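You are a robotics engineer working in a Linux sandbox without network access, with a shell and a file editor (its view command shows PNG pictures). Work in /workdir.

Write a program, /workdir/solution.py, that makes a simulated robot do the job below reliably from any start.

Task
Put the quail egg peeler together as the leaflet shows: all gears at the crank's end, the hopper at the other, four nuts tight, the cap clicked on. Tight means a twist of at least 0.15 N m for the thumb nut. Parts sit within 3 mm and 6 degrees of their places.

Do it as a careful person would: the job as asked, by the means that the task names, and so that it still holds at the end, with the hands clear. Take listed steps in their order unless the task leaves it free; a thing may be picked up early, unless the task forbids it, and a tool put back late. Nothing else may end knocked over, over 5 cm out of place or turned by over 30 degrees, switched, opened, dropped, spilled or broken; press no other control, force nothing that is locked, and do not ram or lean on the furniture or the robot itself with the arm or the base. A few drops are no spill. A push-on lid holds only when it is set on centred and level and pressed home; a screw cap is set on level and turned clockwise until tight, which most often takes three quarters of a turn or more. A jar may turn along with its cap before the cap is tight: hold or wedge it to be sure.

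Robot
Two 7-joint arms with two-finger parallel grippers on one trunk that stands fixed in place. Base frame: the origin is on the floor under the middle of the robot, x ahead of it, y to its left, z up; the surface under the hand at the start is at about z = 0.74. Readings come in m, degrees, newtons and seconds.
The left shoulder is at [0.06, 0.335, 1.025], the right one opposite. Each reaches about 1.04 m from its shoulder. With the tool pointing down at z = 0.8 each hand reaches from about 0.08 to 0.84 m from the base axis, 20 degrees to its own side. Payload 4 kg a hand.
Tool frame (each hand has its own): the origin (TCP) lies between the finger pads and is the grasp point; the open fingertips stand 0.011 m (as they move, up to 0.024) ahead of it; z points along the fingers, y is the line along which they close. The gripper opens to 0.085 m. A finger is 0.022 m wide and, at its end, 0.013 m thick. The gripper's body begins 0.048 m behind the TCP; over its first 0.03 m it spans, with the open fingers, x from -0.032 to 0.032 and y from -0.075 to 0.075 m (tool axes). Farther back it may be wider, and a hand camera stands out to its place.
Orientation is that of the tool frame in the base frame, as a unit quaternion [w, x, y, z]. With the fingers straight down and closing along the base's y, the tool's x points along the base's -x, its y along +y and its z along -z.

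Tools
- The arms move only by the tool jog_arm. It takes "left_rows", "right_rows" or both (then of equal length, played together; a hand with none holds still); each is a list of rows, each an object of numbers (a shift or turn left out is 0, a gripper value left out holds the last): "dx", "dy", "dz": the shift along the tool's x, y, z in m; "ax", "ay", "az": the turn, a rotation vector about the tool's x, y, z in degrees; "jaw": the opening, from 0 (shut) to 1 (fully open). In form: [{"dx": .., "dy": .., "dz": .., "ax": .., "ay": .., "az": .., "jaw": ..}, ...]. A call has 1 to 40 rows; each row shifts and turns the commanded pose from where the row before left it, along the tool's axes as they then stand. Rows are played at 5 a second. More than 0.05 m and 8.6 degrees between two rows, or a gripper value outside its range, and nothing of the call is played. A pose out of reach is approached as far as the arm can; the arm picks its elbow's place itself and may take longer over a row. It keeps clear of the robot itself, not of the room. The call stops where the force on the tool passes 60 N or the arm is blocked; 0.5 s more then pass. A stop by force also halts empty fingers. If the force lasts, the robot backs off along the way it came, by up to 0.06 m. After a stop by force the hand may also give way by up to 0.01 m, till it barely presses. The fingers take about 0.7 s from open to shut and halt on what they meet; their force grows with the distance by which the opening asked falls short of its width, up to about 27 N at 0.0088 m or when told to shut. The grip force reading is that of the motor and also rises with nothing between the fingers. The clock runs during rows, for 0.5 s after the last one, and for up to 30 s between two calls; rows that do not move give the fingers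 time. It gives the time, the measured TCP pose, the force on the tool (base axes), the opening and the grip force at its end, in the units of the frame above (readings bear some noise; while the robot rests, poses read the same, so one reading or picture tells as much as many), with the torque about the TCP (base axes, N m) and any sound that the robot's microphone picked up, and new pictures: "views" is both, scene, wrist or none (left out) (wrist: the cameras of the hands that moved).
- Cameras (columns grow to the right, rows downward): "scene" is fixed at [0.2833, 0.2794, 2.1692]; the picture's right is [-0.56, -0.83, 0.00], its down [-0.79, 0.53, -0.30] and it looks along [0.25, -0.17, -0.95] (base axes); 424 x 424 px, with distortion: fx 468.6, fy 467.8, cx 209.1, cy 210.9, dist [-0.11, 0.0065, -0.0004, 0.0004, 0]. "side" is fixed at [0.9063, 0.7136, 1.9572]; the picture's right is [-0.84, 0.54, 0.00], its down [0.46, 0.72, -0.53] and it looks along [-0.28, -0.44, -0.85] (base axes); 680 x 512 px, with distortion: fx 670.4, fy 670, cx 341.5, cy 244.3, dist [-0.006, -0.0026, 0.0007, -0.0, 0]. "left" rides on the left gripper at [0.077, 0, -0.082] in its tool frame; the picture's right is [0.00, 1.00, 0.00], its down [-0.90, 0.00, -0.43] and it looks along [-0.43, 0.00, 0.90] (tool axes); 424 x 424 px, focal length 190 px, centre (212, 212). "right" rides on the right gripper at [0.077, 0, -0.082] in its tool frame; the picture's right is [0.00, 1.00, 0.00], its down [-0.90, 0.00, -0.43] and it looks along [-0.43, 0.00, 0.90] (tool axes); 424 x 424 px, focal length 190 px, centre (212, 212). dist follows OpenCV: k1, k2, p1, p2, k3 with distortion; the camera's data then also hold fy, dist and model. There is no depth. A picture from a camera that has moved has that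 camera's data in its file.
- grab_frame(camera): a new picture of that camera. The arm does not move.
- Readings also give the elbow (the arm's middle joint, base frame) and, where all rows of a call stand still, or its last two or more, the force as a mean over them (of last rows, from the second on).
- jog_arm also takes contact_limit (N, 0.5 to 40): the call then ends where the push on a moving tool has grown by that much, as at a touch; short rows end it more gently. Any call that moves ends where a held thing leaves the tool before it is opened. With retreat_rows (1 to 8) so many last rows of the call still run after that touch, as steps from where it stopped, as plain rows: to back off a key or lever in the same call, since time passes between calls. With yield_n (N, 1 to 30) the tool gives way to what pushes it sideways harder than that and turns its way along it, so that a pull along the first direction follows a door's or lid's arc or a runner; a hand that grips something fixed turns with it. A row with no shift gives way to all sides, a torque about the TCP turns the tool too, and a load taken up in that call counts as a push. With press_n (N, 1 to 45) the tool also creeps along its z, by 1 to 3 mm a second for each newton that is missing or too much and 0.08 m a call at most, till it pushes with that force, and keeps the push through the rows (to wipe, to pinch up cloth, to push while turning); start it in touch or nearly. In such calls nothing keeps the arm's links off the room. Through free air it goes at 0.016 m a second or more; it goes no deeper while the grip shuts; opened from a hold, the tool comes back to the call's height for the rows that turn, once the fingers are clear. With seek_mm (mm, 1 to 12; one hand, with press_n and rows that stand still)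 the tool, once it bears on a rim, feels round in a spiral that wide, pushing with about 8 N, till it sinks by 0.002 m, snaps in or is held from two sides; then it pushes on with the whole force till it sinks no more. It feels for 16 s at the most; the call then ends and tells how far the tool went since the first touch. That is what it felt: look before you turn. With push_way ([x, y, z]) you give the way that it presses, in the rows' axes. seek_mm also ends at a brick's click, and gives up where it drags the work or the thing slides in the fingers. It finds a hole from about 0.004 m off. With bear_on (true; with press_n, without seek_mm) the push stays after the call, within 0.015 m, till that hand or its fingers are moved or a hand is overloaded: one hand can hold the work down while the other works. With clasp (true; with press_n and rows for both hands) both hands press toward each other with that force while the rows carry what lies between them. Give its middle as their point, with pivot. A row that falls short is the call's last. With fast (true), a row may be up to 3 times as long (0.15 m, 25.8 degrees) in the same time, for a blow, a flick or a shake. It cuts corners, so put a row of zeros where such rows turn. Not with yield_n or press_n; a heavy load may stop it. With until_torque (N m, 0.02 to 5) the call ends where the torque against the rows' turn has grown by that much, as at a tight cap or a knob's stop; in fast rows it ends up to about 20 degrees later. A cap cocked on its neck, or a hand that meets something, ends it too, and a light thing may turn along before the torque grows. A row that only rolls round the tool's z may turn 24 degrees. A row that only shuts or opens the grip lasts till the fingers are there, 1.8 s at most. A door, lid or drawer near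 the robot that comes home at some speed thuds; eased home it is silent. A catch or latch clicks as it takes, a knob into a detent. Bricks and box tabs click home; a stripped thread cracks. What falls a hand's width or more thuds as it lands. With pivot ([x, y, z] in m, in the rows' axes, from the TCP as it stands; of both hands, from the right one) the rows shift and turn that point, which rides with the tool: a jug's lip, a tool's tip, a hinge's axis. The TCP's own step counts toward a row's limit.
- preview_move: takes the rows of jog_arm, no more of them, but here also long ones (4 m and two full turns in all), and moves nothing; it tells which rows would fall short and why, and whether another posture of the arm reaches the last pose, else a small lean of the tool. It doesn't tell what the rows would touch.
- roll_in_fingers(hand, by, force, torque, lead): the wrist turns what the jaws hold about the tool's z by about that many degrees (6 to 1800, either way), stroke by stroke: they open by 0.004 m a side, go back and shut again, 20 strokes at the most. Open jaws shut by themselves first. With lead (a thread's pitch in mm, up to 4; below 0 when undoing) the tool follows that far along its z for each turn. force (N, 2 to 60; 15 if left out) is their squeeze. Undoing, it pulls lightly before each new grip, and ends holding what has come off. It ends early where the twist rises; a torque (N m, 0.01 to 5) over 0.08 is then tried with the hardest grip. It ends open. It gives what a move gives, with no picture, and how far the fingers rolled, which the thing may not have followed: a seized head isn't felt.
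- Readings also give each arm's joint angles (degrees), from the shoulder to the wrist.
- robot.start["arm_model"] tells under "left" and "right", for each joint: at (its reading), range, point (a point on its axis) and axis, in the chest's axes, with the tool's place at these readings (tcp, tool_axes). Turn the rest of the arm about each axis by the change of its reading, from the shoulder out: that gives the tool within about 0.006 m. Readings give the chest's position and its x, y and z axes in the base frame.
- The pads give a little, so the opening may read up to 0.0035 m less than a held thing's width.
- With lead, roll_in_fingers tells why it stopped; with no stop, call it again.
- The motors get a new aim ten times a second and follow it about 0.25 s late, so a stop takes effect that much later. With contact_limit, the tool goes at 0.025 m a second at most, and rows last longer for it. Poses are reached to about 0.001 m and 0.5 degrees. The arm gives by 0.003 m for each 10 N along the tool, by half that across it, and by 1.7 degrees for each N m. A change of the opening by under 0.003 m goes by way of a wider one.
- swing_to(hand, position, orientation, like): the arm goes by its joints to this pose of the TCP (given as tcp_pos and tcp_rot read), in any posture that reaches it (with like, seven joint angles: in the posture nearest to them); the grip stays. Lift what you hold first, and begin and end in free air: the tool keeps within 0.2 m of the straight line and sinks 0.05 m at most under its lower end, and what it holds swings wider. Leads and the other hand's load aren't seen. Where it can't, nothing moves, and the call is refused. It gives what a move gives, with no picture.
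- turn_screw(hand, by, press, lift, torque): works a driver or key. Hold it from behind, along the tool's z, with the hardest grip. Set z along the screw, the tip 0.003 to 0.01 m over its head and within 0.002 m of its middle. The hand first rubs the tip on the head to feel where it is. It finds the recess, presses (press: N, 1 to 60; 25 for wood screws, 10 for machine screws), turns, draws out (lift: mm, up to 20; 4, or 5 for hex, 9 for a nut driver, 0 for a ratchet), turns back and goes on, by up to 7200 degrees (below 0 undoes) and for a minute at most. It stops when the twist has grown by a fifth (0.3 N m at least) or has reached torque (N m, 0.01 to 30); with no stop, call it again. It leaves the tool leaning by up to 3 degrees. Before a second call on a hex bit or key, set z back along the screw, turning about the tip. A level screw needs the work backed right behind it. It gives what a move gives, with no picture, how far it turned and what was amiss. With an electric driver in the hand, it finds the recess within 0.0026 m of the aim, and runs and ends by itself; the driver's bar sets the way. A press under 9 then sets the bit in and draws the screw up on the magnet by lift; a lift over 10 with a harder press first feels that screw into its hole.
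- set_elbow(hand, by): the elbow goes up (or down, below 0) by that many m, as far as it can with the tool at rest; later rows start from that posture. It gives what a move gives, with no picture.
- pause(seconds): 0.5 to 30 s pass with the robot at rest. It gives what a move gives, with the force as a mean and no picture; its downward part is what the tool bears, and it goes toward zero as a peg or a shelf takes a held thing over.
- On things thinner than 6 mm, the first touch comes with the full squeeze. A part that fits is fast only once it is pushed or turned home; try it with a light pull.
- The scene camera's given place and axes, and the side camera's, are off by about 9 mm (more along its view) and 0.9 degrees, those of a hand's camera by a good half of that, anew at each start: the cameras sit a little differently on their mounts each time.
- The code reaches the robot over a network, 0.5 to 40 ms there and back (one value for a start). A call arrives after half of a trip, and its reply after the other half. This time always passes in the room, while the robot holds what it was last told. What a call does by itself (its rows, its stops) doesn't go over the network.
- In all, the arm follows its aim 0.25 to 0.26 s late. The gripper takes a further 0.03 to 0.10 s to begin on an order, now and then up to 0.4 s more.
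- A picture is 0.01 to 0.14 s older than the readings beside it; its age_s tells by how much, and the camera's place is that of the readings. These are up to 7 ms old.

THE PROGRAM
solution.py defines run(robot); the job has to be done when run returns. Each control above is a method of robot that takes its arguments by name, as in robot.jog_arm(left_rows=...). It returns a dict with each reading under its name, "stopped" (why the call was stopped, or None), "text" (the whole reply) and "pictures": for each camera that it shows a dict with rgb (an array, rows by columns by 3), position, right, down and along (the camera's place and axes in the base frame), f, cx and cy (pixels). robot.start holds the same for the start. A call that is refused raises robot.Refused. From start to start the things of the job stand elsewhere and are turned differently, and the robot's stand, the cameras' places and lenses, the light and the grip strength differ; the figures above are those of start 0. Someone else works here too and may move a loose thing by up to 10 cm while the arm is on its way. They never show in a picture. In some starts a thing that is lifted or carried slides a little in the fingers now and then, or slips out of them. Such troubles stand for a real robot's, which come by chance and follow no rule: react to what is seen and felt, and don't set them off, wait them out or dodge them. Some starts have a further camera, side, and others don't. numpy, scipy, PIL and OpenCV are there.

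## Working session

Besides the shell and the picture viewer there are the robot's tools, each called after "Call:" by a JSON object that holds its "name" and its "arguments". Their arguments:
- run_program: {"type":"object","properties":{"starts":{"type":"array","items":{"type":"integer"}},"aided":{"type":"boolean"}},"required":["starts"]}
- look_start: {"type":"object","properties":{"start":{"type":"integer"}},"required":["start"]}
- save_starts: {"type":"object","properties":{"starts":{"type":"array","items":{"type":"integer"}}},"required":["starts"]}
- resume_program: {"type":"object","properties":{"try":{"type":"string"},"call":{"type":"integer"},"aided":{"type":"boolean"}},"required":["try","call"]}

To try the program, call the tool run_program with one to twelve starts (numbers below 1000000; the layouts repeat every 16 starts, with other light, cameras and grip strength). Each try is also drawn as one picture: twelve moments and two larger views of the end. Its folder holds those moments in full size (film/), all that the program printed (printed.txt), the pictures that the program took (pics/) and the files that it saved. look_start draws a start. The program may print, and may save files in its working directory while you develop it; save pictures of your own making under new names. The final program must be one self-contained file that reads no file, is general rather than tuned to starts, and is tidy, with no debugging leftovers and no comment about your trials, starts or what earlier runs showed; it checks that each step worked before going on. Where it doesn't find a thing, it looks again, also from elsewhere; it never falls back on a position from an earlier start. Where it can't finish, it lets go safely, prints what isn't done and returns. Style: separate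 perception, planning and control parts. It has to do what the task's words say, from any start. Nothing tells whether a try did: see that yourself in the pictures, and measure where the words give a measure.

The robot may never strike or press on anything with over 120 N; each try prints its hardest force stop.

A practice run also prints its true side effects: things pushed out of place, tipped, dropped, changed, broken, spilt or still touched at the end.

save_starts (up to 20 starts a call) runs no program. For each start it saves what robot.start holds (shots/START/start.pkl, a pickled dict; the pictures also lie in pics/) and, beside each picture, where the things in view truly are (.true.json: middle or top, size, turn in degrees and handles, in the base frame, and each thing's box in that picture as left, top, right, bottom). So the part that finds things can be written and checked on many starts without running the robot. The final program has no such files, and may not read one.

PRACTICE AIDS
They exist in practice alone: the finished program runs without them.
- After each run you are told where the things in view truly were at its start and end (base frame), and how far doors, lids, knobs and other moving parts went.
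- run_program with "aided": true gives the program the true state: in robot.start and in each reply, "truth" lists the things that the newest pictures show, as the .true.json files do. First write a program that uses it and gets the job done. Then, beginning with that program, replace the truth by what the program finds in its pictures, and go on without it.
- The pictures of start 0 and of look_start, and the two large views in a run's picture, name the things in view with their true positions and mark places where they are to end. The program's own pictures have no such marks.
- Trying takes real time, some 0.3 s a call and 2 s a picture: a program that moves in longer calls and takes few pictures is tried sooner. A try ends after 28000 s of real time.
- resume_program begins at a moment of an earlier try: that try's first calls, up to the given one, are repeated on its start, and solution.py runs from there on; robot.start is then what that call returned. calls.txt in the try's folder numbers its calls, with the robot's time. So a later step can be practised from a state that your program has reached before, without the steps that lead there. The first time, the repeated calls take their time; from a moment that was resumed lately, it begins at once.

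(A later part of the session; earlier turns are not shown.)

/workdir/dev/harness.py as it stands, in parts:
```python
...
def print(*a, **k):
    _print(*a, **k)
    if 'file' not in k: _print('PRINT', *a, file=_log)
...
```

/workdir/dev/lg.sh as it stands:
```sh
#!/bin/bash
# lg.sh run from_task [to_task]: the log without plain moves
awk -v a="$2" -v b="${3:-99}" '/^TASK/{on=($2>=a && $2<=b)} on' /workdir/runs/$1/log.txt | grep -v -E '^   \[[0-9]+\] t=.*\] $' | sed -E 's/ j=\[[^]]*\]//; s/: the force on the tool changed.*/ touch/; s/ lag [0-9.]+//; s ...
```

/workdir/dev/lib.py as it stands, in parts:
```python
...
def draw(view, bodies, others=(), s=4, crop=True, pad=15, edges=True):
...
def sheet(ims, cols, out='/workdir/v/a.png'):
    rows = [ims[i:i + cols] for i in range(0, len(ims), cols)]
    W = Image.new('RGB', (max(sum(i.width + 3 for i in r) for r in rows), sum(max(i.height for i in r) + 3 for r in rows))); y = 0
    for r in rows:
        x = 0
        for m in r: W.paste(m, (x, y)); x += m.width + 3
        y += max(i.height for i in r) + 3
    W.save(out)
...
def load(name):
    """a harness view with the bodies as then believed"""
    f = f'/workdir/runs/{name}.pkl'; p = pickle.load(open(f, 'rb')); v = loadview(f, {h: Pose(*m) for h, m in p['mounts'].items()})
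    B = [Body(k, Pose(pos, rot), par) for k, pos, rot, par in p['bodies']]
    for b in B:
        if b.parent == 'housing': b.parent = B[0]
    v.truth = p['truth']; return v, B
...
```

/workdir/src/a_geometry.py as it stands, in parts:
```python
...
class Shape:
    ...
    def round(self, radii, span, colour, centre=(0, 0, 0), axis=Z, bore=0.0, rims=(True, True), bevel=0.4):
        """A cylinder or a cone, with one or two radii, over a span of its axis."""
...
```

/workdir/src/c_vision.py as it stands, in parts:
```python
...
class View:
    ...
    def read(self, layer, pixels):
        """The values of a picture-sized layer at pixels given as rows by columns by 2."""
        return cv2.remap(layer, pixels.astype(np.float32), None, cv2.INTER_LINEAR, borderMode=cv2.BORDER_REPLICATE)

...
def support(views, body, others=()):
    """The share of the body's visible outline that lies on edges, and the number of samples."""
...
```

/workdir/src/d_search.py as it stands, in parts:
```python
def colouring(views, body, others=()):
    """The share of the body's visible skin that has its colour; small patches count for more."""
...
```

View /workdir/v/a.png

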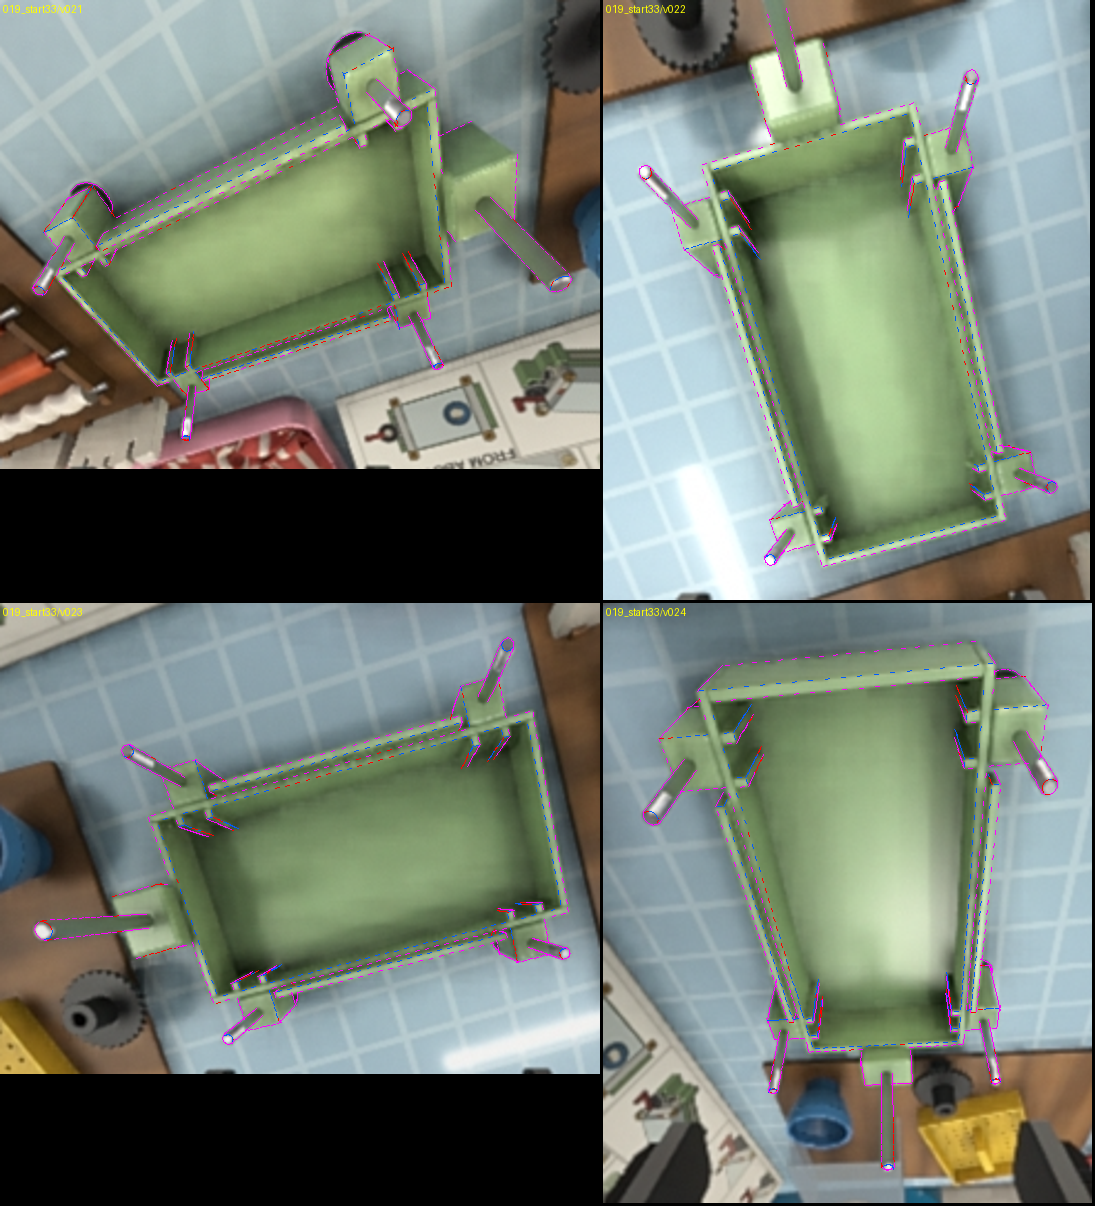

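```bash
cd /workdir && dev/lg.sh 019_start42 0 2 | grep -v picture | head -90
```

```text
TASK 0 finding the parts () after call 0 t=0 wall 16:51:31
  search housing
     0.64 [460.6,52.6,739.3] yaw -96.5 tilt [0.3,0.3] true-fit [-6.2,0.7,0.8] yaw -98.0 tilt 0
     0.32 [837.9,240.2,736.4] yaw -134.2 tilt [0.7,0.7] true-fit [-375.2,-190.6,3.6] yaw -98.0 tilt 0
  calibrate right [455.3,53.1,739.4] yaw -97.8 tilt [0.2,0.1] [0.85,0.9,0.91,0.88] mount [-3.2 -1.1 -8.6] [ 0.03 -0.32  0.22]
  calibrate left [454.9,54.7,740.0] yaw -97.9 tilt [0.1,0.1] [0.86,0.93,0.91,0.91] mount [ -0.4   0.1 -10. ] [-0.49  0.04 -0.59]
  search basket
     0.88 [482.6,377.5,748.2] yaw 90.1 tilt [-0.4,0.5] true-fit [0.3,-1.6,-0.2] yaw -90.0 tilt 0
     0.43 [493.7,397.0,747.3] yaw 70.8 tilt [4.6,4.8] true-fit [-12.1,-19.6,0.8] yaw -90.0 tilt 0
  search roller
     0.82 [568.8,-242.8,765.5] yaw -89.9 tilt [0.3,7.6] true-fit [-0.8,-0.2,0.5] yaw -90.0 tilt 11
     0.81 [522.4,-243.0,765.6] yaw -89.9 tilt [0.6,7.1] true-fit [-0.4,0,0.5] yaw -90.0 tilt 11
     0.21 [375.2,420.0,753.7] yaw -84.8 tilt [-6.9,-1.1] true-fit [146.5,-663.0,12.0] yaw -90.0 tilt 11
  search hood
     0.88 [624.9,377.1,748.9] yaw -90.1 tilt [-0.3,-0.3] true-fit [0.3,-1.2,-0.9] yaw -90.0 tilt 0
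     0.49 [732.5,78.7,749.5] yaw -82.9 tilt [3.3,0] true-fit [-107.5,299.2,-1.4] yaw -90.0 tilt 0
  search plate
     0.90 [670.4,-180.3,747.6] yaw 90.1 tilt [0.2,-0.2] true-fit [-0.2,-0.6,0.4] yaw -90.0 tilt 0
     0.86 [670.4,-304.4,747.1] yaw 89.7 tilt [0.2,0] true-fit [-0.4,-0.5,0.9] yaw -90.0 tilt 0
     0.56 [730.1,214.4,744.0] yaw 92.1 tilt [3.2,4.3] true-fit [-62.6,-393.6,4.1] yaw -90.0 tilt 0
  search worm
     0.88 [614.2,-242.4,766.8] yaw -89.8 tilt [-0.2,0] true-fit [-0.2,-0.6,-0.9] yaw -90.0 tilt 11
     0.72 [732.3,124.6,751.3] yaw -89.5 tilt [0.6,0] true-fit [-118.3,-367.6,14.8] yaw -90.0 tilt 11
  search bar
     0.92 [476.4,-242.6,755.9] yaw 90.0 tilt [0.4,3.8] true-fit [0.3,-0.3,0.1] yaw -90.0 tilt 0
     0.88 [431.6,-242.8,755.3] yaw 90.1 tilt [0.1,8.3] true-fit [0.8,-0.2,0.7] yaw -90.0 tilt 0
     0.63 [730.9,156.2,747.9] yaw 89.0 tilt [-1.6,-2.8] true-fit [-253.7,-399.3,8.1] yaw -90.0 tilt 0
  search hopper
     0.65 [640.4,246.6,747.4] yaw -0.7 tilt [0.5,-0.6] true-fit [-0.1,-1.4,0.2] yaw -90.0 tilt 0
     0.38 [753.8,-362.9,741.0] yaw -0.3 tilt [-0.6,-6.4] true-fit [-111.3,607.6,6.8] yaw -90.0 tilt 0
  search gear
     0.81 [503.9,245.2,748.4] yaw -0.6 tilt [0.6,-0.6] true-fit [0.3,-1.9,-0.4] yaw -107.0 tilt 0
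     0.52 [531.0,98.6,747.7] yaw 0.3 tilt [-2.0,1.2] true-fit [-27.5,143.5,0.3] yaw -107.0 tilt 0
  search crank
     0.92 [386.6,404.8,748.9] yaw -90.3 tilt [0.2,0.7] true-fit [0.3,-1.7,-0.8] yaw -90.0 tilt 0
     0.55 [746.4,-12.8,745.9] yaw -87.4 tilt [0.1,3.8] true-fit [-361.7,415.8,2.2] yaw -90.0 tilt 0
  search nut
     0.88 [350.3,-211.1,740.8] yaw -7.0 tilt [0,-8.0] true-fit [0.7,0.1,1.3] yaw 121.0 tilt 14
     0.86 [387.9,-402.7,738.1] yaw -0.0 tilt [-0.3,0.9] true-fit [-35.0,136.7,5.9] yaw 29.0 tilt 51
     0.74 [349.7,-140.4,740.4] yaw -0.2 tilt [0.7,0.4] true-fit [1.3,-0.5,2.6] yaw 149.0 tilt 37
     0.64 [453.1,377.3,740.4] yaw -0.0 tilt [-0.4,-0.1] true-fit [-102.1,-518.4,2.6] yaw 149.0 tilt 37
     0.62 [352.5,-265.0,742.3] yaw -3.1 tilt [1.2,-0.5] true-fit [0.6,-0.8,1.7] yaw 29.0 tilt 51
  search cap
     0.81 [448.6,244.5,747.9] yaw -0.1 tilt [0.2,-0.5] 
     0.60 [740.2,448.8,737.9] yaw 0.1 tilt [0.7,0.3] 
  refit basket 0.88 n=601 [482.6,377.5,748.3] yaw 90.1 tilt [-0.4,0.5] moved [0,0,0] [0,0,0] true-fit [0.3,-1.7,-0.3] yaw -90.0 tilt 0
  refine basket 0.88 [482.7,377.6,748.0] yaw 90.0 tilt [0,0] true-fit [0.3,-1.6,0] yaw -90.0 tilt 0
  refit roller 0.82 n=547 [568.7,-242.8,765.8] yaw -89.9 tilt [0.2,1.7] moved [0,0,0.3] [0,-5.9,0] true-fit [-0.8,-0.2,0.2] yaw -90.0 tilt 11
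  refine roller 0.82 [568.6,-242.7,766.0] yaw -90.0 tilt [0,0] true-fit [-0.6,-0.3,0] yaw -90.0 tilt 11
  refit roller 0.82 n=629 [522.4,-243.0,765.8] yaw -89.9 tilt [0.7,0.3] moved [0,0,0.3] [0.1,-6.8,-0.1] true-fit [-0.4,0,0.2] yaw -90.0 tilt 11
  refine roller 0.81 [522.5,-242.7,766.0] yaw -89.9 tilt [0,0] true-fit [-0.5,-0.3,0] yaw -90.0 tilt 11
  refit hood 0.88 n=698 [625.0,377.1,748.9] yaw -90.1 tilt [-0.3,-0.3] moved [0,0,0] [0,0,0] true-fit [0.3,-1.2,-0.9] yaw -90.0 tilt 0
  refine hood 0.87 [624.8,377.4,748.0] yaw -90.0 tilt [0,0] true-fit [0.2,-1.4,0] yaw -90.0 tilt 0
  refit plate 0.90 n=493 [670.4,-180.3,747.6] yaw 90.1 tilt [0.2,-0.2] moved [0,0,0] [0,0,0] true-fit [-0.2,-0.6,0.4] yaw -90.0 tilt 0
  refine plate 0.89 [670.0,-180.5,748.0] yaw 90.0 tilt [0,0] true-fit [0,-0.5,0] yaw -90.0 tilt 0
  refit plate 0.88 n=430 [670.4,-304.4,747.1] yaw 89.7 tilt [0.2,0] moved [0,0,0] [0,0,0] true-fit [-0.4,-0.5,0.9] yaw -90.0 tilt 0
  refine plate 0.87 [670.1,-304.5,748.0] yaw 89.8 tilt [0,0] true-fit [-0.1,-0.5,0] yaw -90.0 tilt 0
  refit worm 0.87 n=589 [614.2,-242.4,766.9] yaw -89.8 tilt [-0.2,0] moved [0,0,0.1] [0,0,0] true-fit [-0.2,-0.6,-0.9] yaw -90.0 tilt 11
  refine worm 0.87 [614.4,-242.5,766.0] yaw -89.7 tilt [0,0] true-fit [-0.4,-0.5,0] yaw -90.0 tilt 11
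  refit bar 0.93 n=312 [476.1,-242.7,756.0] yaw 90.0 tilt [0.6,6.8] moved [-0.1,0,0.1] [0.1,3.0,0] true-fit [0.4,-0.3,0] yaw -90.0 tilt 0
  refine bar 0.90 [476.8,-242.6,756.0] yaw 90.1 tilt [0,0] true-fit [0.2,-0.4,0] yaw -90.0 tilt 0
  refit bar 0.90 n=312 [431.1,-242.8,755.6] yaw 90.1 tilt [0.1,13.4] moved [-0.1,0,0.2] [0,5.0,0] true-fit [0.9,-0.2,0.5] yaw -90.0 tilt 0
  refine bar 0.90 [431.1,-242.8,755.6] yaw 90.1 tilt [0.1,13.4] true-fit [0.9,-0.2,0.5] yaw -90.0 tilt 0
  refit hopper 0.65 n=304 [640.4,246.6,747.5] yaw -0.7 tilt [0.5,-0.6] moved [0,0,0] [0,0,0] true-fit [-0.2,-1.4,0.1] yaw -90.0 tilt 0
  refine hopper 0.66 [639.7,246.4,748.0] yaw -0.7 tilt [0,0] true-fit [0.3,-1.4,-0.4] yaw -90.0 tilt 0
  refit gear 0.81 n=330 [503.9,245.1,748.4] yaw -0.6 tilt [0.6,-0.6] moved [0,0,0] [0,0,0] true-fit [0.3,-1.9,-0.4] yaw -107.0 tilt 0
  refine gear 0.81 [503.6,244.7,748.0] yaw -0.6 tilt [0,0] true-fit [0.4,-1.7,0] yaw -107.0 tilt 0
  refit crank 0.92 n=380 [386.6,404.8,748.9] yaw -90.3 tilt [0.2,0.7] moved [0,0,0] [0,0,0] true-fit [0.3,-1.7,-0.8] yaw -90.0 tilt 0
  refine crank 0.90 [386.2,404.8,748.0] yaw -89.9 tilt [0,0] true-fit [0.8,-1.8,0] yaw -90.0 tilt 0
  refit nut 0.92 n=146 [350.6,-211.1,740.4] yaw -7.2 tilt [0.4,-12.5] moved [-0.2,0,-0.5] [0.4,-4.5,0] true-fit [0.9,0.2,1.8] yaw 121.0 tilt 14
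  refine nut 0.73 [351.0,-209.5,741.3] yaw -7.2 tilt [0.4,-12.5] true-fit [0.5,-1.4,0.9] yaw 121.0 tilt 14
  refit nut 0.86 n=167 [387.8,-402.8,738.1] yaw -0.0 tilt [-0.3,0.9] moved [0,0,-0.1] [0,0,0] true-fit [-34.9,136.7,5.9] yaw 29.0 tilt 51
  refine nut 0.82 [388.8,-401.7,740.0] yaw -0.0 tilt [0,0] true-fit [-35.8,135.7,4.0] yaw 29.0 tilt 51
  refit nut 0.86 n=194 [354.5,-140.7,744.1] yaw 4.8 tilt [-2.2,-39.1] moved [0.3,0,2.2] [-3.9,-39.5,2.9] true-fit [0.9,-0.5,0.4] yaw 149.0 tilt 37
  refine nut 0.86 [354.5,-140.7,744.2] yaw 4.8 tilt [-2.2,-39.1] true-fit [0.9,-0.6,0.4] yaw 149.0 tilt 37
  refit nut 0.65 n=107 [453.1,377.3,740.3] yaw -0.0 tilt [-0.4,-0.1] moved [-0.1,0,0] [0,0,0] true-fit [-102.0,-518.4,2.7] yaw 149.0 tilt 37
  refine nut 0.59 [454.3,377.6,748.0] yaw -0.0 tilt [0,0] true-fit [-103.3,-518.6,-5.0] yaw 149.0 tilt 37
  refit cap 0.83 n=131 [448.5,244.6,748.0] yaw -0.1 tilt [0.2,-0.5] moved [-0.1,0.1,0.1] [0,0,0] 
  refine cap 0.83 [448.4,244.6,748.0] yaw -0.1 tilt [0,0] 
  survey 
      housing [454.9,54.7,740.0] yaw -97.9 tilt [0.1,0.1]
      board [524.9,-242.0,740.0] yaw 0.1 tilt [0,0]
      board [524.1,333.9,740.0] yaw -0.1 tilt [0,0]
      basket [482.7,377.6,748.0] yaw 90.0 tilt [0,0]
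      roller [568.6,-242.7,766.0] yaw -90.0 tilt [0,0]
      roller [522.5,-242.7,766.0] yaw -89.9 tilt [0,0]
      hood [624.8,377.4,748.0] yaw -90.0 tilt [0,0]
      plate [670.0,-180.5,748.0] yaw 90.0 tilt [0,0]
      plate [670.1,-304.5,748.0] yaw 89.8 tilt [0,0]
      worm [614.4,-242.5,766.0] yaw -89.7 tilt [0,0]
```

```bash
cd /workdir && dev/lg.sh 019_start36 8 8 | head -24; echo; dev/lg.sh 019_start39 8 9 | head -50
```

```text
TASK 8 fitting the bar (6,) after call 140 t=302 wall 17:04:33
  assignment [533.0,-242.4,756.0] yaw 90.0 tilt [0,0] right cost 2.3 grip [28.0,0,23.0] tilt 0 skew 0
   [142] picture v044
  refit bar 0.69 n=68 [533.2,-242.4,755.9] yaw 90.1 tilt [0,0] moved [0.2,0,-0.1] [0,0,0] true-fit [-0.2,-0.6,0.1] yaw -90.0 tilt 0
  refine bar 0.69 [533.2,-242.4,756.0] yaw 90.1 tilt [0,0] true-fit [-0.2,-0.6,0] yaw -90.0 tilt 0
  feel: False off [0.3,-0.8,-0.2] 
   [148] picture v045
  refit bar 0.30 n=55 in hand moved [0.2,-0.3,0.3] [0,0.1,0.1] true-fit [0.1,-0.6,0.3] yaw 14.0 tilt 0
PRINT While fitting the bar: there is no place to put the bar down.
   [150] picture v046
  refit bar 0.29 n=56 in hand moved [-0.1,0,0.1] [0,0,0.1] true-fit [0.7,-0.6,0.3] yaw 14.0 tilt 0
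PRINT While fitting the bar: there is no place to put the bar down.
   [152] picture v047
  refit bar 0.30 n=56 in hand moved [0.1,0,0.1] [0,0.1,0.1] true-fit [0.6,-0.5,0.1] yaw 14.0 tilt 1
PRINT While fitting the bar: there is no place to put the bar down.
   [154] picture v048
  refit bar 0.29 n=56 in hand moved [-0.1,-0.1,0] [0,0,-0.1] true-fit [0.5,-0.6,0.6] yaw 14.0 tilt 0
PRINT While fitting the bar: there is no place to put the bar down.
   [156] picture v049
  refit bar 0.30 n=55 in hand moved [0.2,-0.1,-0.1] [0,0,-0.1] true-fit [0.3,-0.4,0.1] yaw 14.0 tilt 0
PRINT While fitting the bar: there is no place to put the bar down.
   [158] picture v050
  refit bar 0.30 n=55 in hand moved [-0.2,0,0] [0,0,0.1] true-fit [0.6,-0.7,0.4] yaw 14.0 tilt 0
PRINT While fitting the bar: there is no place to put the bar down.

TASK 8 fitting the bar (6,) after call 152 t=315 wall 17:04:44
  assignment [532.8,-343.6,756.0] yaw 90.0 tilt [0,0] right cost 2.6 grip [28.0,0,23.0] tilt 0 skew 0
   [154] picture v044
  refit bar 0.89 n=68 [530.8,-343.6,756.0] yaw 90.1 tilt [0,0] moved [-1.9,0,0] [0,0,0] true-fit [0.2,0.6,0] yaw -90.0 tilt 0
  refine bar 0.89 [530.8,-343.6,756.0] yaw 90.1 tilt [0,0] true-fit [0.2,0.6,0] yaw -90.0 tilt 0
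  feel: False off [-0.3,0.1,-1.2] 
   [162] picture v045
  refit bar 0.81 n=56 in hand moved [-1.1,0.6,-0.1] [0,0.1,0.1] true-fit [0.7,0.1,-0.1] yaw 7.0 tilt 1
  watch_housing True [  0.84 345.8 ] [615.9,-37.4,739.8] yaw -82.8 tilt [-0.1,0] true-fit [0.2,0.2,0.2] yaw -83.0 tilt 0
   [164] picture v046
  refit bar 0.79 n=56 in hand moved [-0.7,0.3,0.2] [0,0.2,-0.1] true-fit [0.7,1.4,0.2] yaw 7.0 tilt 0
  watch_housing True [  0.85 614.4 ] [615.9,-37.6,739.8] yaw -82.9 tilt [-0.1,0] true-fit [0.2,0.4,0.2] yaw -83.0 tilt 0
   [166] t=338.8 10 r [600.8,-124.7,839.3] w=18.3 F=[0,0.5,0.6] Tz=-0.02 stopped in row 10 (right hand) touch
  feel: True off [0.4,-0.5,3.8] [85.6,0.5,76.9] yaw -90.0 tilt [0.3,-0.1]
   [169] picture v047
  watch_housing True [  0.84 397.6 ] [616.0,-37.9,739.8] yaw -82.9 tilt [-0.1,0] true-fit [0.2,0.7,0.2] yaw -83.0 tilt 0
  refit bar 0.85 n=63 [85.4,0.5,75.9] yaw -89.9 tilt [0.1,0] moved [-0.2,0,-0.1] [0.1,0,0.1] true-fit [1.0,1.5,0.2] yaw 7.0 tilt 3
TASK 9 fitting the bar (7,) after call 169 t=342 wall 17:05:17
  assignment [659.5,390.9,731.3] yaw 0.1 tilt [-0.3,0.3] None
PRINT While fitting the bar: there is no way to take the bar to its place.
   [173] picture v048
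   [175] picture v049
  search bar
     0.67 [617.0,390.4,735.9] yaw 0.1 tilt [0.3,0.7] true-fit [10.9,-511.4,80.1] yaw 7.0 tilt 3
     0.59 [446.4,195.8,748.0] yaw 89.8 tilt [0.5,2.7] true-fit [181.5,-316.8,68.0] yaw 7.0 tilt 3
  refit bar 0.67 n=159 [616.7,390.5,735.8] yaw 0.0 tilt [0.3,0.7] moved [-0.4,0.1,-0.1] [0,0,0] true-fit [11.3,-511.5,80.2] yaw 7.0 tilt 3
  refine bar 0.67 [616.7,390.5,735.8] yaw 0.0 tilt [0.3,0.7] true-fit [11.3,-511.5,80.2] yaw 7.0 tilt 3
  assignment [616.7,390.5,735.8] yaw 0.0 tilt [0.3,0.7] None
PRINT While fitting the bar: there is no way to take the bar to its place.
   [177] picture v050
   [179] picture v051
  search bar
     0.70 [616.9,390.6,737.2] yaw -0.0 tilt [0.4,0.2] true-fit [11.1,-511.6,78.8] yaw 7.0 tilt 3
     0.49 [860.6,305.2,748.3] yaw 91.6 tilt [-0.7,-0.6] true-fit [-232.5,-426.2,67.7] yaw 7.0 tilt 3
  refit bar 0.70 n=163 [616.4,390.6,737.1] yaw -0.0 tilt [0.4,0.2] moved [-0.4,0,0] [0,0,0] true-fit [11.6,-511.6,78.9] yaw 7.0 tilt 3
  refine bar 0.70 [616.4,390.6,737.1] yaw -0.0 tilt [0.4,0.2] true-fit [11.6,-511.6,78.9] yaw 7.0 tilt 3
  assignment [616.4,390.6,737.1] yaw -0.0 tilt [0.4,0.2] None
PRINT While fitting the bar: there is no way to take the bar to its place.
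   [181] picture v052
   [183] picture v053
  search bar
     0.63 [501.9,390.6,734.7] yaw -0.0 tilt [0.9,0.5] true-fit [126.1,-511.6,81.3] yaw 7.0 tilt 3
     0.61 [781.4,390.7,734.9] yaw -0.1 tilt [1.5,-1.0] true-fit [-153.3,-511.6,81.1] yaw 7.0 tilt 3
  refit bar 0.63 n=162 [502.3,390.7,734.6] yaw -0.1 tilt [0.9,0.5] moved [0.5,0.1,-0.1] [0,0,-0.1] true-fit [125.6,-511.6,81.4] yaw 7.0 tilt 3
  refine bar 0.54 [504.1,390.3,740.0] yaw 0.0 tilt [0,0] true-fit [123.9,-511.3,76.0] yaw 7.0 tilt 3
  refit bar 0.61 n=171 [781.5,390.9,734.3] yaw -0.1 tilt [2.8,-0.8] moved [0.1,0,-0.6] [1.3,0.3,0] true-fit [-153.4,-511.7,81.7] yaw 7.0 tilt 3
  refine bar 0.61 [781.5,390.9,734.3] yaw -0.1 tilt [2.8,-0.8] true-fit [-153.4,-511.7,81.7] yaw 7.0 tilt 3
   [185] picture v054
   [187] picture v055
  search bar
```

```bash
cd /workdir && dev/lg.sh 019_start42 1 2 | grep -v picture | head -12; dev/lg.sh 019_start39 0 0 | grep -A4 -E 'search (bar|nut|cap)'; cat > /tmp/t.py <<'EOF'
exec(open('dev/lib.py').read())
ims=[]
for n in ('019_start36/v044','019_start36/v045','019_start39/v048','019_start39/v004','019_start39/v010','019_start39/v009'):
    v,B=load(n)
    b=[x for x in B if x.kind=='bar']
    print(n,[ (round(float(support([v],x,B)[0]),2), round(float(colouring([v],x,B)),2)) for x in b])
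    ims.append(draw(v,b,B,s=1.4,crop=False))
sheet(ims,3)
EOF
python /tmp/t.py
```

```text
TASK 1 bringing the housing within reach () after call 35 t=85 wall 16:59:22
TASK 2 fitting the basket (0,) after call 35 t=85 wall 16:59:22
  assignment [482.7,377.6,748.0] yaw 90.0 tilt [0,0] None
PRINT While fitting the basket: there is no way to take the basket to its place.
  search basket
     0.93 [482.7,377.4,747.9] yaw 90.0 tilt [0.1,0.1] true-fit [0.3,-1.3,0.1] yaw -90.0 tilt 0
  refit basket 0.93 n=286 [482.7,377.4,747.9] yaw 90.0 tilt [0.1,0.1] moved [0,0,0] [0,0,0] true-fit [0.3,-1.3,0.1] yaw -90.0 tilt 0
  refine basket 0.93 [482.7,377.3,748.0] yaw 90.0 tilt [0,0] true-fit [0.3,-1.3,0] yaw -90.0 tilt 0
  assignment [482.7,377.3,748.0] yaw 90.0 tilt [0,0] None
PRINT While fitting the basket: there is no way to take the basket to its place.
  search basket
     0.93 [482.8,377.5,747.8] yaw 90.0 tilt [0,0.1] true-fit [0.2,-1.5,0.2] yaw -90.0 tilt 0
  search bar
     0.93 [531.7,-343.8,755.1] yaw 90.1 tilt [-0.1,7.4] true-fit [0.7,0.8,0.9] yaw -90.0 tilt 0
     0.62 [654.8,384.3,739.5] yaw 1.1 tilt [-0.7,1.8] true-fit [-77.9,-727.3,16.5] yaw -90.0 tilt 0
     0.60 [797.1,292.5,747.7] yaw 84.7 tilt [-6.8,1.3] true-fit [-220.2,-636.0,8.3] yaw -90.0 tilt 0
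  search hopper
--
  search nut
     0.90 [548.3,-209.5,741.2] yaw -3.2 tilt [-7.4,1.0] true-fit [0.6,0.6,0.9] yaw 109.0 tilt 15
     0.90 [436.8,-236.9,740.0] yaw 0.1 tilt [-0.3,0.6] true-fit [0.1,0.9,0] yaw 89.0 tilt 0
     0.89 [434.8,-362.9,740.0] yaw 0.7 tilt [-1.3,0.9] true-fit [0.1,0.7,0.1] yaw 43.0 tilt 0
     0.58 [529.3,-487.4,740.2] yaw 0.0 tilt [-0.3,-0.2] true-fit [-94.3,125.4,-0.2] yaw 43.0 tilt 0
--
  search cap
     0.81 [545.9,-72.1,739.4] yaw 4.9 tilt [-0.6,3.0] 
     0.64 [576.8,-412.8,750.7] yaw 0.3 tilt [1.3,0.7] 
  refit basket 0.81 n=757 [571.6,264.6,747.6] yaw 90.8 tilt [0.4,1.1] moved [0,0,0.1] [0,0,0] true-fit [-0.9,-0.5,0.4] yaw -89.0 tilt 0
  refine basket 0.80 [571.9,264.6,748.0] yaw 90.9 tilt [0,0] true-fit [-0.9,-0.6,0] yaw -89.0 tilt 0
019_start36/v044 [(0.94, 0.55), (0.32, 0.76)]
019_start36/v045 [(0.82, 0.07), (0.0, 0.5)]
019_start39/v048 [(0.05, 0.09)]
019_start39/v004 []
019_start39/v010 []
019_start39/v009 []
```

View /workdir/v/a.png

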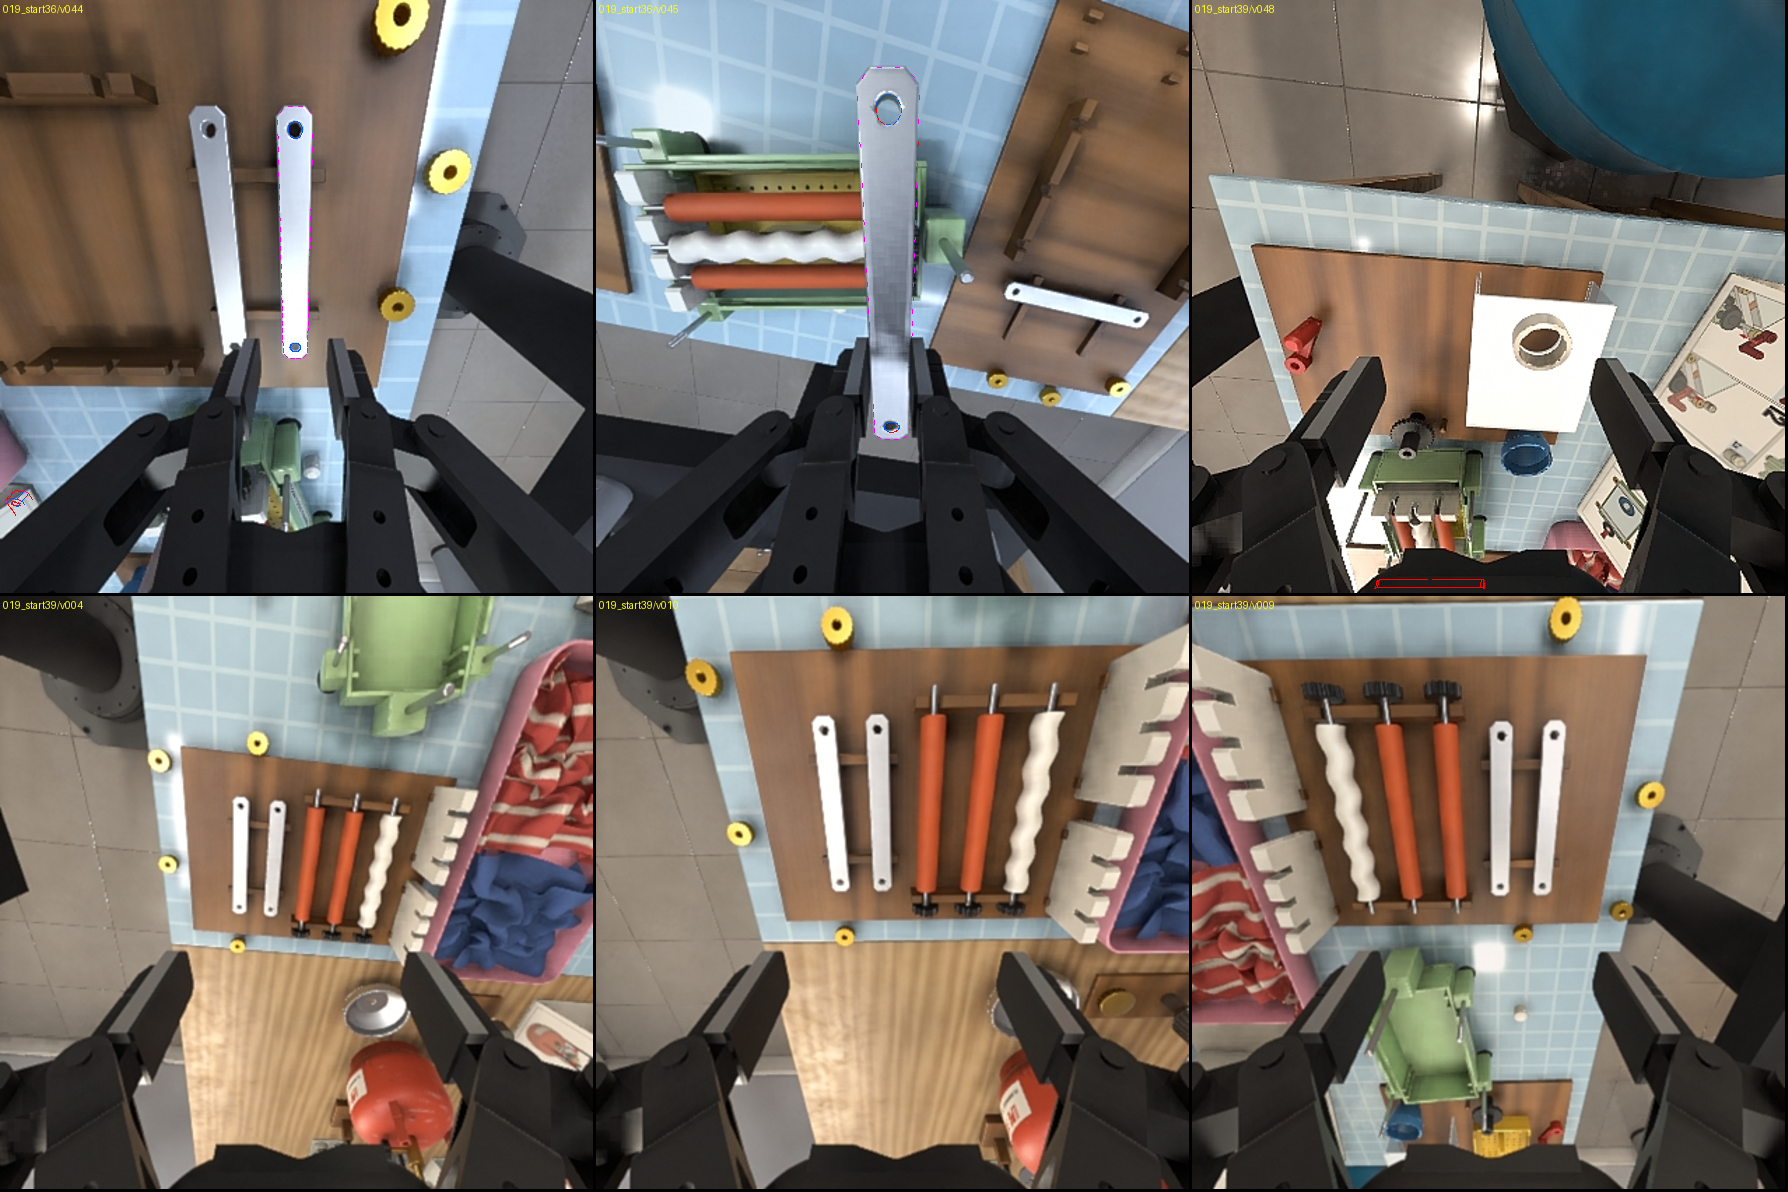

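```bash
cd /workdir && W=200 dev/lg.sh 019_start37 25 27 | grep -v picture; awk '/^TASK 26/,/^TASK 27/' runs/019_start37/log.txt | grep -E '^   \[' | cut -c1-220 | tail -12
```

```text
TASK 25 fitting the crank (15,) after call 312 t=569 wall 17:09:05
  assignment [451.2,381.7,748.0] yaw 33.6 tilt [0,0] left cost 1.2 grip [0,0,27.0] tilt 0 skew 0
  refit crank 0.86 n=88 [451.1,381.9,748.0] yaw 33.4 tilt [0,0] moved [0,0.1,0] [0,0,-0.2] true-fit [1.0,-0.6,0] yaw 34.0 tilt 0
  refine crank 0.86 [451.1,381.9,748.0] yaw 33.4 tilt [0,0] true-fit [1.0,-0.6,0] yaw 34.0 tilt 0
  feel: False off [-0.9,-0.6,0.6] 
  refit crank 0.76 n=68 in hand moved [0,1.1,-0.9] [0,0.3,0.4] true-fit [0.6,0,-0.7] yaw -82.0 tilt 0
  watch_housing True [  0.88 145.8 ] [561.3,82.9,740.2] yaw -81.2 tilt [-0.1,0] true-fit [0.4,-0.2,-0.3] yaw -81.0 tilt 0
  refit crank 0.80 n=70 in hand moved [0,0.4,0] [0,0.1,0.2] true-fit [1.2,-0.6,-0.8] yaw -82.0 tilt 0
  watch_housing True [  0.88 298.2 ] [561.1,83.0,740.1] yaw -81.2 tilt [-0.1,0] true-fit [0.6,-0.3,-0.1] yaw -81.0 tilt 0
   [325] t=592.6 10 l [581.1,-39.0,897.8] w=21.0 F=[-1.0,0.3,-1.3] Tz=0.0 stopped in row 4 (left hand) touch
  feel: True off [0,-0.9,25.2] [124.9,-0.3,130.2] yaw -0.1 tilt [-0.2,0.1]
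   [326] t=601.6 2 l [579.7,-38.4,876.0] w=21.0 F=[-0.4,-0.9,-0.4] Tz=0.01 the left tool went since the first touch: [-0.0012,0.0009,-0.0001] | stopped in row 2 (left hand): it sank and bears again,or
  watch_housing True [  0.86 157.8 ] [561.0,83.1,740.0] yaw -81.2 tilt [-0.1,0] true-fit [0.7,-0.4,0] yaw -81.0 tilt 0
  refit crank 0.90 n=91 [123.8,-0.2,109.1] yaw -0.5 tilt [-0.2,4.0] moved [0.5,0.5,-0.7] [-0.2,4.0,-0.5] true-fit [0.4,-1.0,-0.6] yaw -82.0 tilt 5
TASK 26 fitting the cap (16,) after call 329 t=604 wall 17:09:48
  assignment [545.1,267.9,748.0] yaw 0.2 tilt [0,0] left cost 1.5 grip [0,0,27.0] tilt 0 skew 0
  refit cap 0.85 n=38 [545.3,268.2,748.0] yaw 0.2 tilt [0,0] moved [0.1,0.3,0] [0,0,0] 
  refine cap 0.85 [545.3,268.2,748.0] yaw 0.2 tilt [0,0] 
  feel: False off [1.1,-0.6,1.7] 
  refit cap 0.72 n=24 in hand moved [0.9,0.5,-0.3] [0.1,-0.8,0] 
  watch_housing True [  0.87 203.  ] [561.0,83.0,739.9] yaw -81.3 tilt [-0.1,0] true-fit [0.7,-0.3,0.1] yaw -81.0 tilt 0
  refit cap 0.83 n=23 in hand moved [0,0.2,0] [0,0,0] 
  watch_housing True [  0.88 390.6 ] [561.2,83.1,739.8] yaw -81.3 tilt [-0.1,0] true-fit [0.5,-0.4,0.2] yaw -81.0 tilt 0
   [343] t=627.5 7 l [580.9,-38.7,892.5] w=17.8 F=[0.5,0,1.1] Tz=-0.02 stopped in row 7 (left hand) touch
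  feel: True off [0.1,0.5,4.9] [123.4,0.1,123.9] yaw 60.1 tilt [0,0.3]
   [346] t=632.1 5 l [581.1,-39.2,891.2] w=17.8 F=[-1.3,0.4,9.8] Tz=-0.02 heard: snap
  watch_housing True [  0.9 203.8] [561.3,83.0,739.7] yaw -81.5 tilt [-0.1,0] true-fit [0.5,-0.3,0.2] yaw -81.0 tilt 0
  refit cap 0.78 n=28 [123.8,0.4,122.0] yaw 60.0 tilt [0,0] moved [-0.2,0,0] [0,0,0] 
TASK 27 checking the peeler () after call 350 t=636 wall 17:10:25
  watch_housing True [  0.86 338.2 ] [560.9,83.1,739.7] yaw -81.3 tilt [-0.1,0] true-fit [0.8,-0.4,0.2] yaw -81.0 tilt 0
  refit bar 0.88 n=99 [85.3,-0.4,76.1] yaw -90.0 tilt [0,0] moved [0.1,-0.4,0] [0,0,0] true-fit [0.6,-0.8,0] yaw 9.0 tilt 3
  refit bar 0.86 n=98 [-86.0,-0.3,75.7] yaw -89.9 tilt [0.1,0] moved [-0.6,-0.2,-0.2] [0,0,0.2] true-fit [0.5,-1.2,0.8] yaw 9.0 tilt 0
  refit nut 0.90 n=121 [84.9,67.9,90.0] yaw 105.0 tilt [0,0] moved [-0.2,0.2,0.1] [0,0,0] true-fit [-132.9,-21.6,0.1] yaw -120.0 tilt 0
PRINT The nut is not seen in its place.
  refit nut 0.90 n=119 [85.1,-68.3,89.9] yaw 105.0 tilt [0,0] moved [0.1,-0.3,0] [0,0,0] true-fit [1.7,-0.8,0.1] yaw -120.0 tilt 0
PRINT The nut is not seen in its place.
  refit nut 0.89 n=117 [-85.1,68.0,90.1] yaw 120.0 tilt [0,0] moved [-0.5,0.1,0] [0,0,0] true-fit [0.8,-0.7,0.4] yaw -153.0 tilt 0
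PRINT The nut is not seen in its place.
  refit nut 0.90 n=122 [-84.9,-68.3,90.1] yaw 90.0 tilt [0,0] moved [-0.1,-0.1,0.2] [0,0,0] true-fit [0.5,-0.9,0.3] yaw -104.0 tilt 0
PRINT The nut is not seen in its place.
  refit hood 0.86 n=266 [0.4,0.6,47.8] yaw 0.2 tilt [0.1,-0.1] moved [-0.3,-0.2,-0.1] [-0.2,-0.1,0.1] true-fit [0.5,-1.0,0.4] yaw -81.0 tilt 0
  refit hopper 0.92 n=182 [-38.4,0,100.6] yaw 60.1 tilt [0.2,0] moved [-0.5,0.2,0] [0,0,0] true-fit [1.0,-1.3,-0.6] yaw -111.0 tilt 0
  refit gear 0.73 n=181 [124.0,0.1,59.7] yaw 45.0 tilt [-0.1,-0.1] moved [-0.5,0.1,-0.1] [-0.1,-0.2,0] true-fit [1.2,-0.7,0.3] yaw -46.0 tilt 0
  refit crank 0.86 n=185 [123.5,-0.2,108.9] yaw -0.3 tilt [0.6,1.1] moved [-1.2,-0.2,1.0] [0.7,-2.8,0.2] true-fit [1.1,-1.1,-0.4] yaw -82.0 tilt 2
  refit cap 0.89 n=90 [124.0,-0.1,122.8] yaw 60.0 tilt [0,0] moved [0.2,-0.4,0.8] [0,0,0] 
PRINT The peeler is put together.
END t=653 wall 17:10:39
   [339] t=623.1 2 l [581.2, -39.9, 909.2] w=17.8 F=[0.5, -0.1, 0.7] Tz=0.02 j=[26, 54, -24, 50, 19, 79, 67] 
   [340] picture v087 lag 1.2
   [341] t=624.6 2 l [581.5, -38.5, 909.2] w=17.8 F=[0.9, 0.3, 0.3] Tz=0.0 j=[26, 54, -24, 50, 19, 79, 67] 
   [342] t=625.5 2 l [581.2, -38.7, 909.6] w=17.8 F=[0.2, -0.6, 0.0] Tz=0.0 j=[26, 54, -24, 51, 18, 78, 67] 
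   [343] t=627.5 7 l [580.9, -38.7, 892.5] w=17.8 F=[0.5, 0.0, 1.1] Tz=-0.02 j=[26, 55, -24, 52, 19, 77, 67] stopped in row 7 (left hand): the force on the tool changed by as much as was asked; the commanded pose now lie
   [344] t=629.0 5 l [581.3, -38.7, 892.4] w=17.8 F=[0.2, -1.4, 3.9] Tz=0.04 j=[26, 54, -24, 52, 19, 76, 67] 
   [345] t=630.6 5 l [581.7, -39.1, 892.3] w=17.8 F=[-2.2, 0.9, 9.4] Tz=0.0 j=[26, 55, -24, 52, 19, 76, 67] 
   [346] t=632.1 5 l [581.1, -39.2, 891.2] w=17.8 F=[-1.3, 0.4, 9.8] Tz=-0.02 j=[26, 54, -24, 52, 19, 76, 66] heard: snap
   [347] t=633.6 5 l [581.2, -39.2, 891.2] w=17.8 F=[-0.1, 0.1, 3.2] Tz=0.0 j=[26, 55, -24, 52, 19, 77, 67] 
   [348] t=634.6 1 l [581.2, -39.1, 890.0] w=25.8 F=[0.0, 0.4, 0.3] Tz=0.01 j=[26, 55, -24, 52, 19, 76, 67] 
   [349] t=636.5 7 l [582.0, -39.1, 961.3] w=25.8 F=[-0.2, -0.4, -0.2] Tz=0.0 j=[27, 52, -24, 43, 18, 87, 68] 
   [350] picture v088 lag 1.4
```

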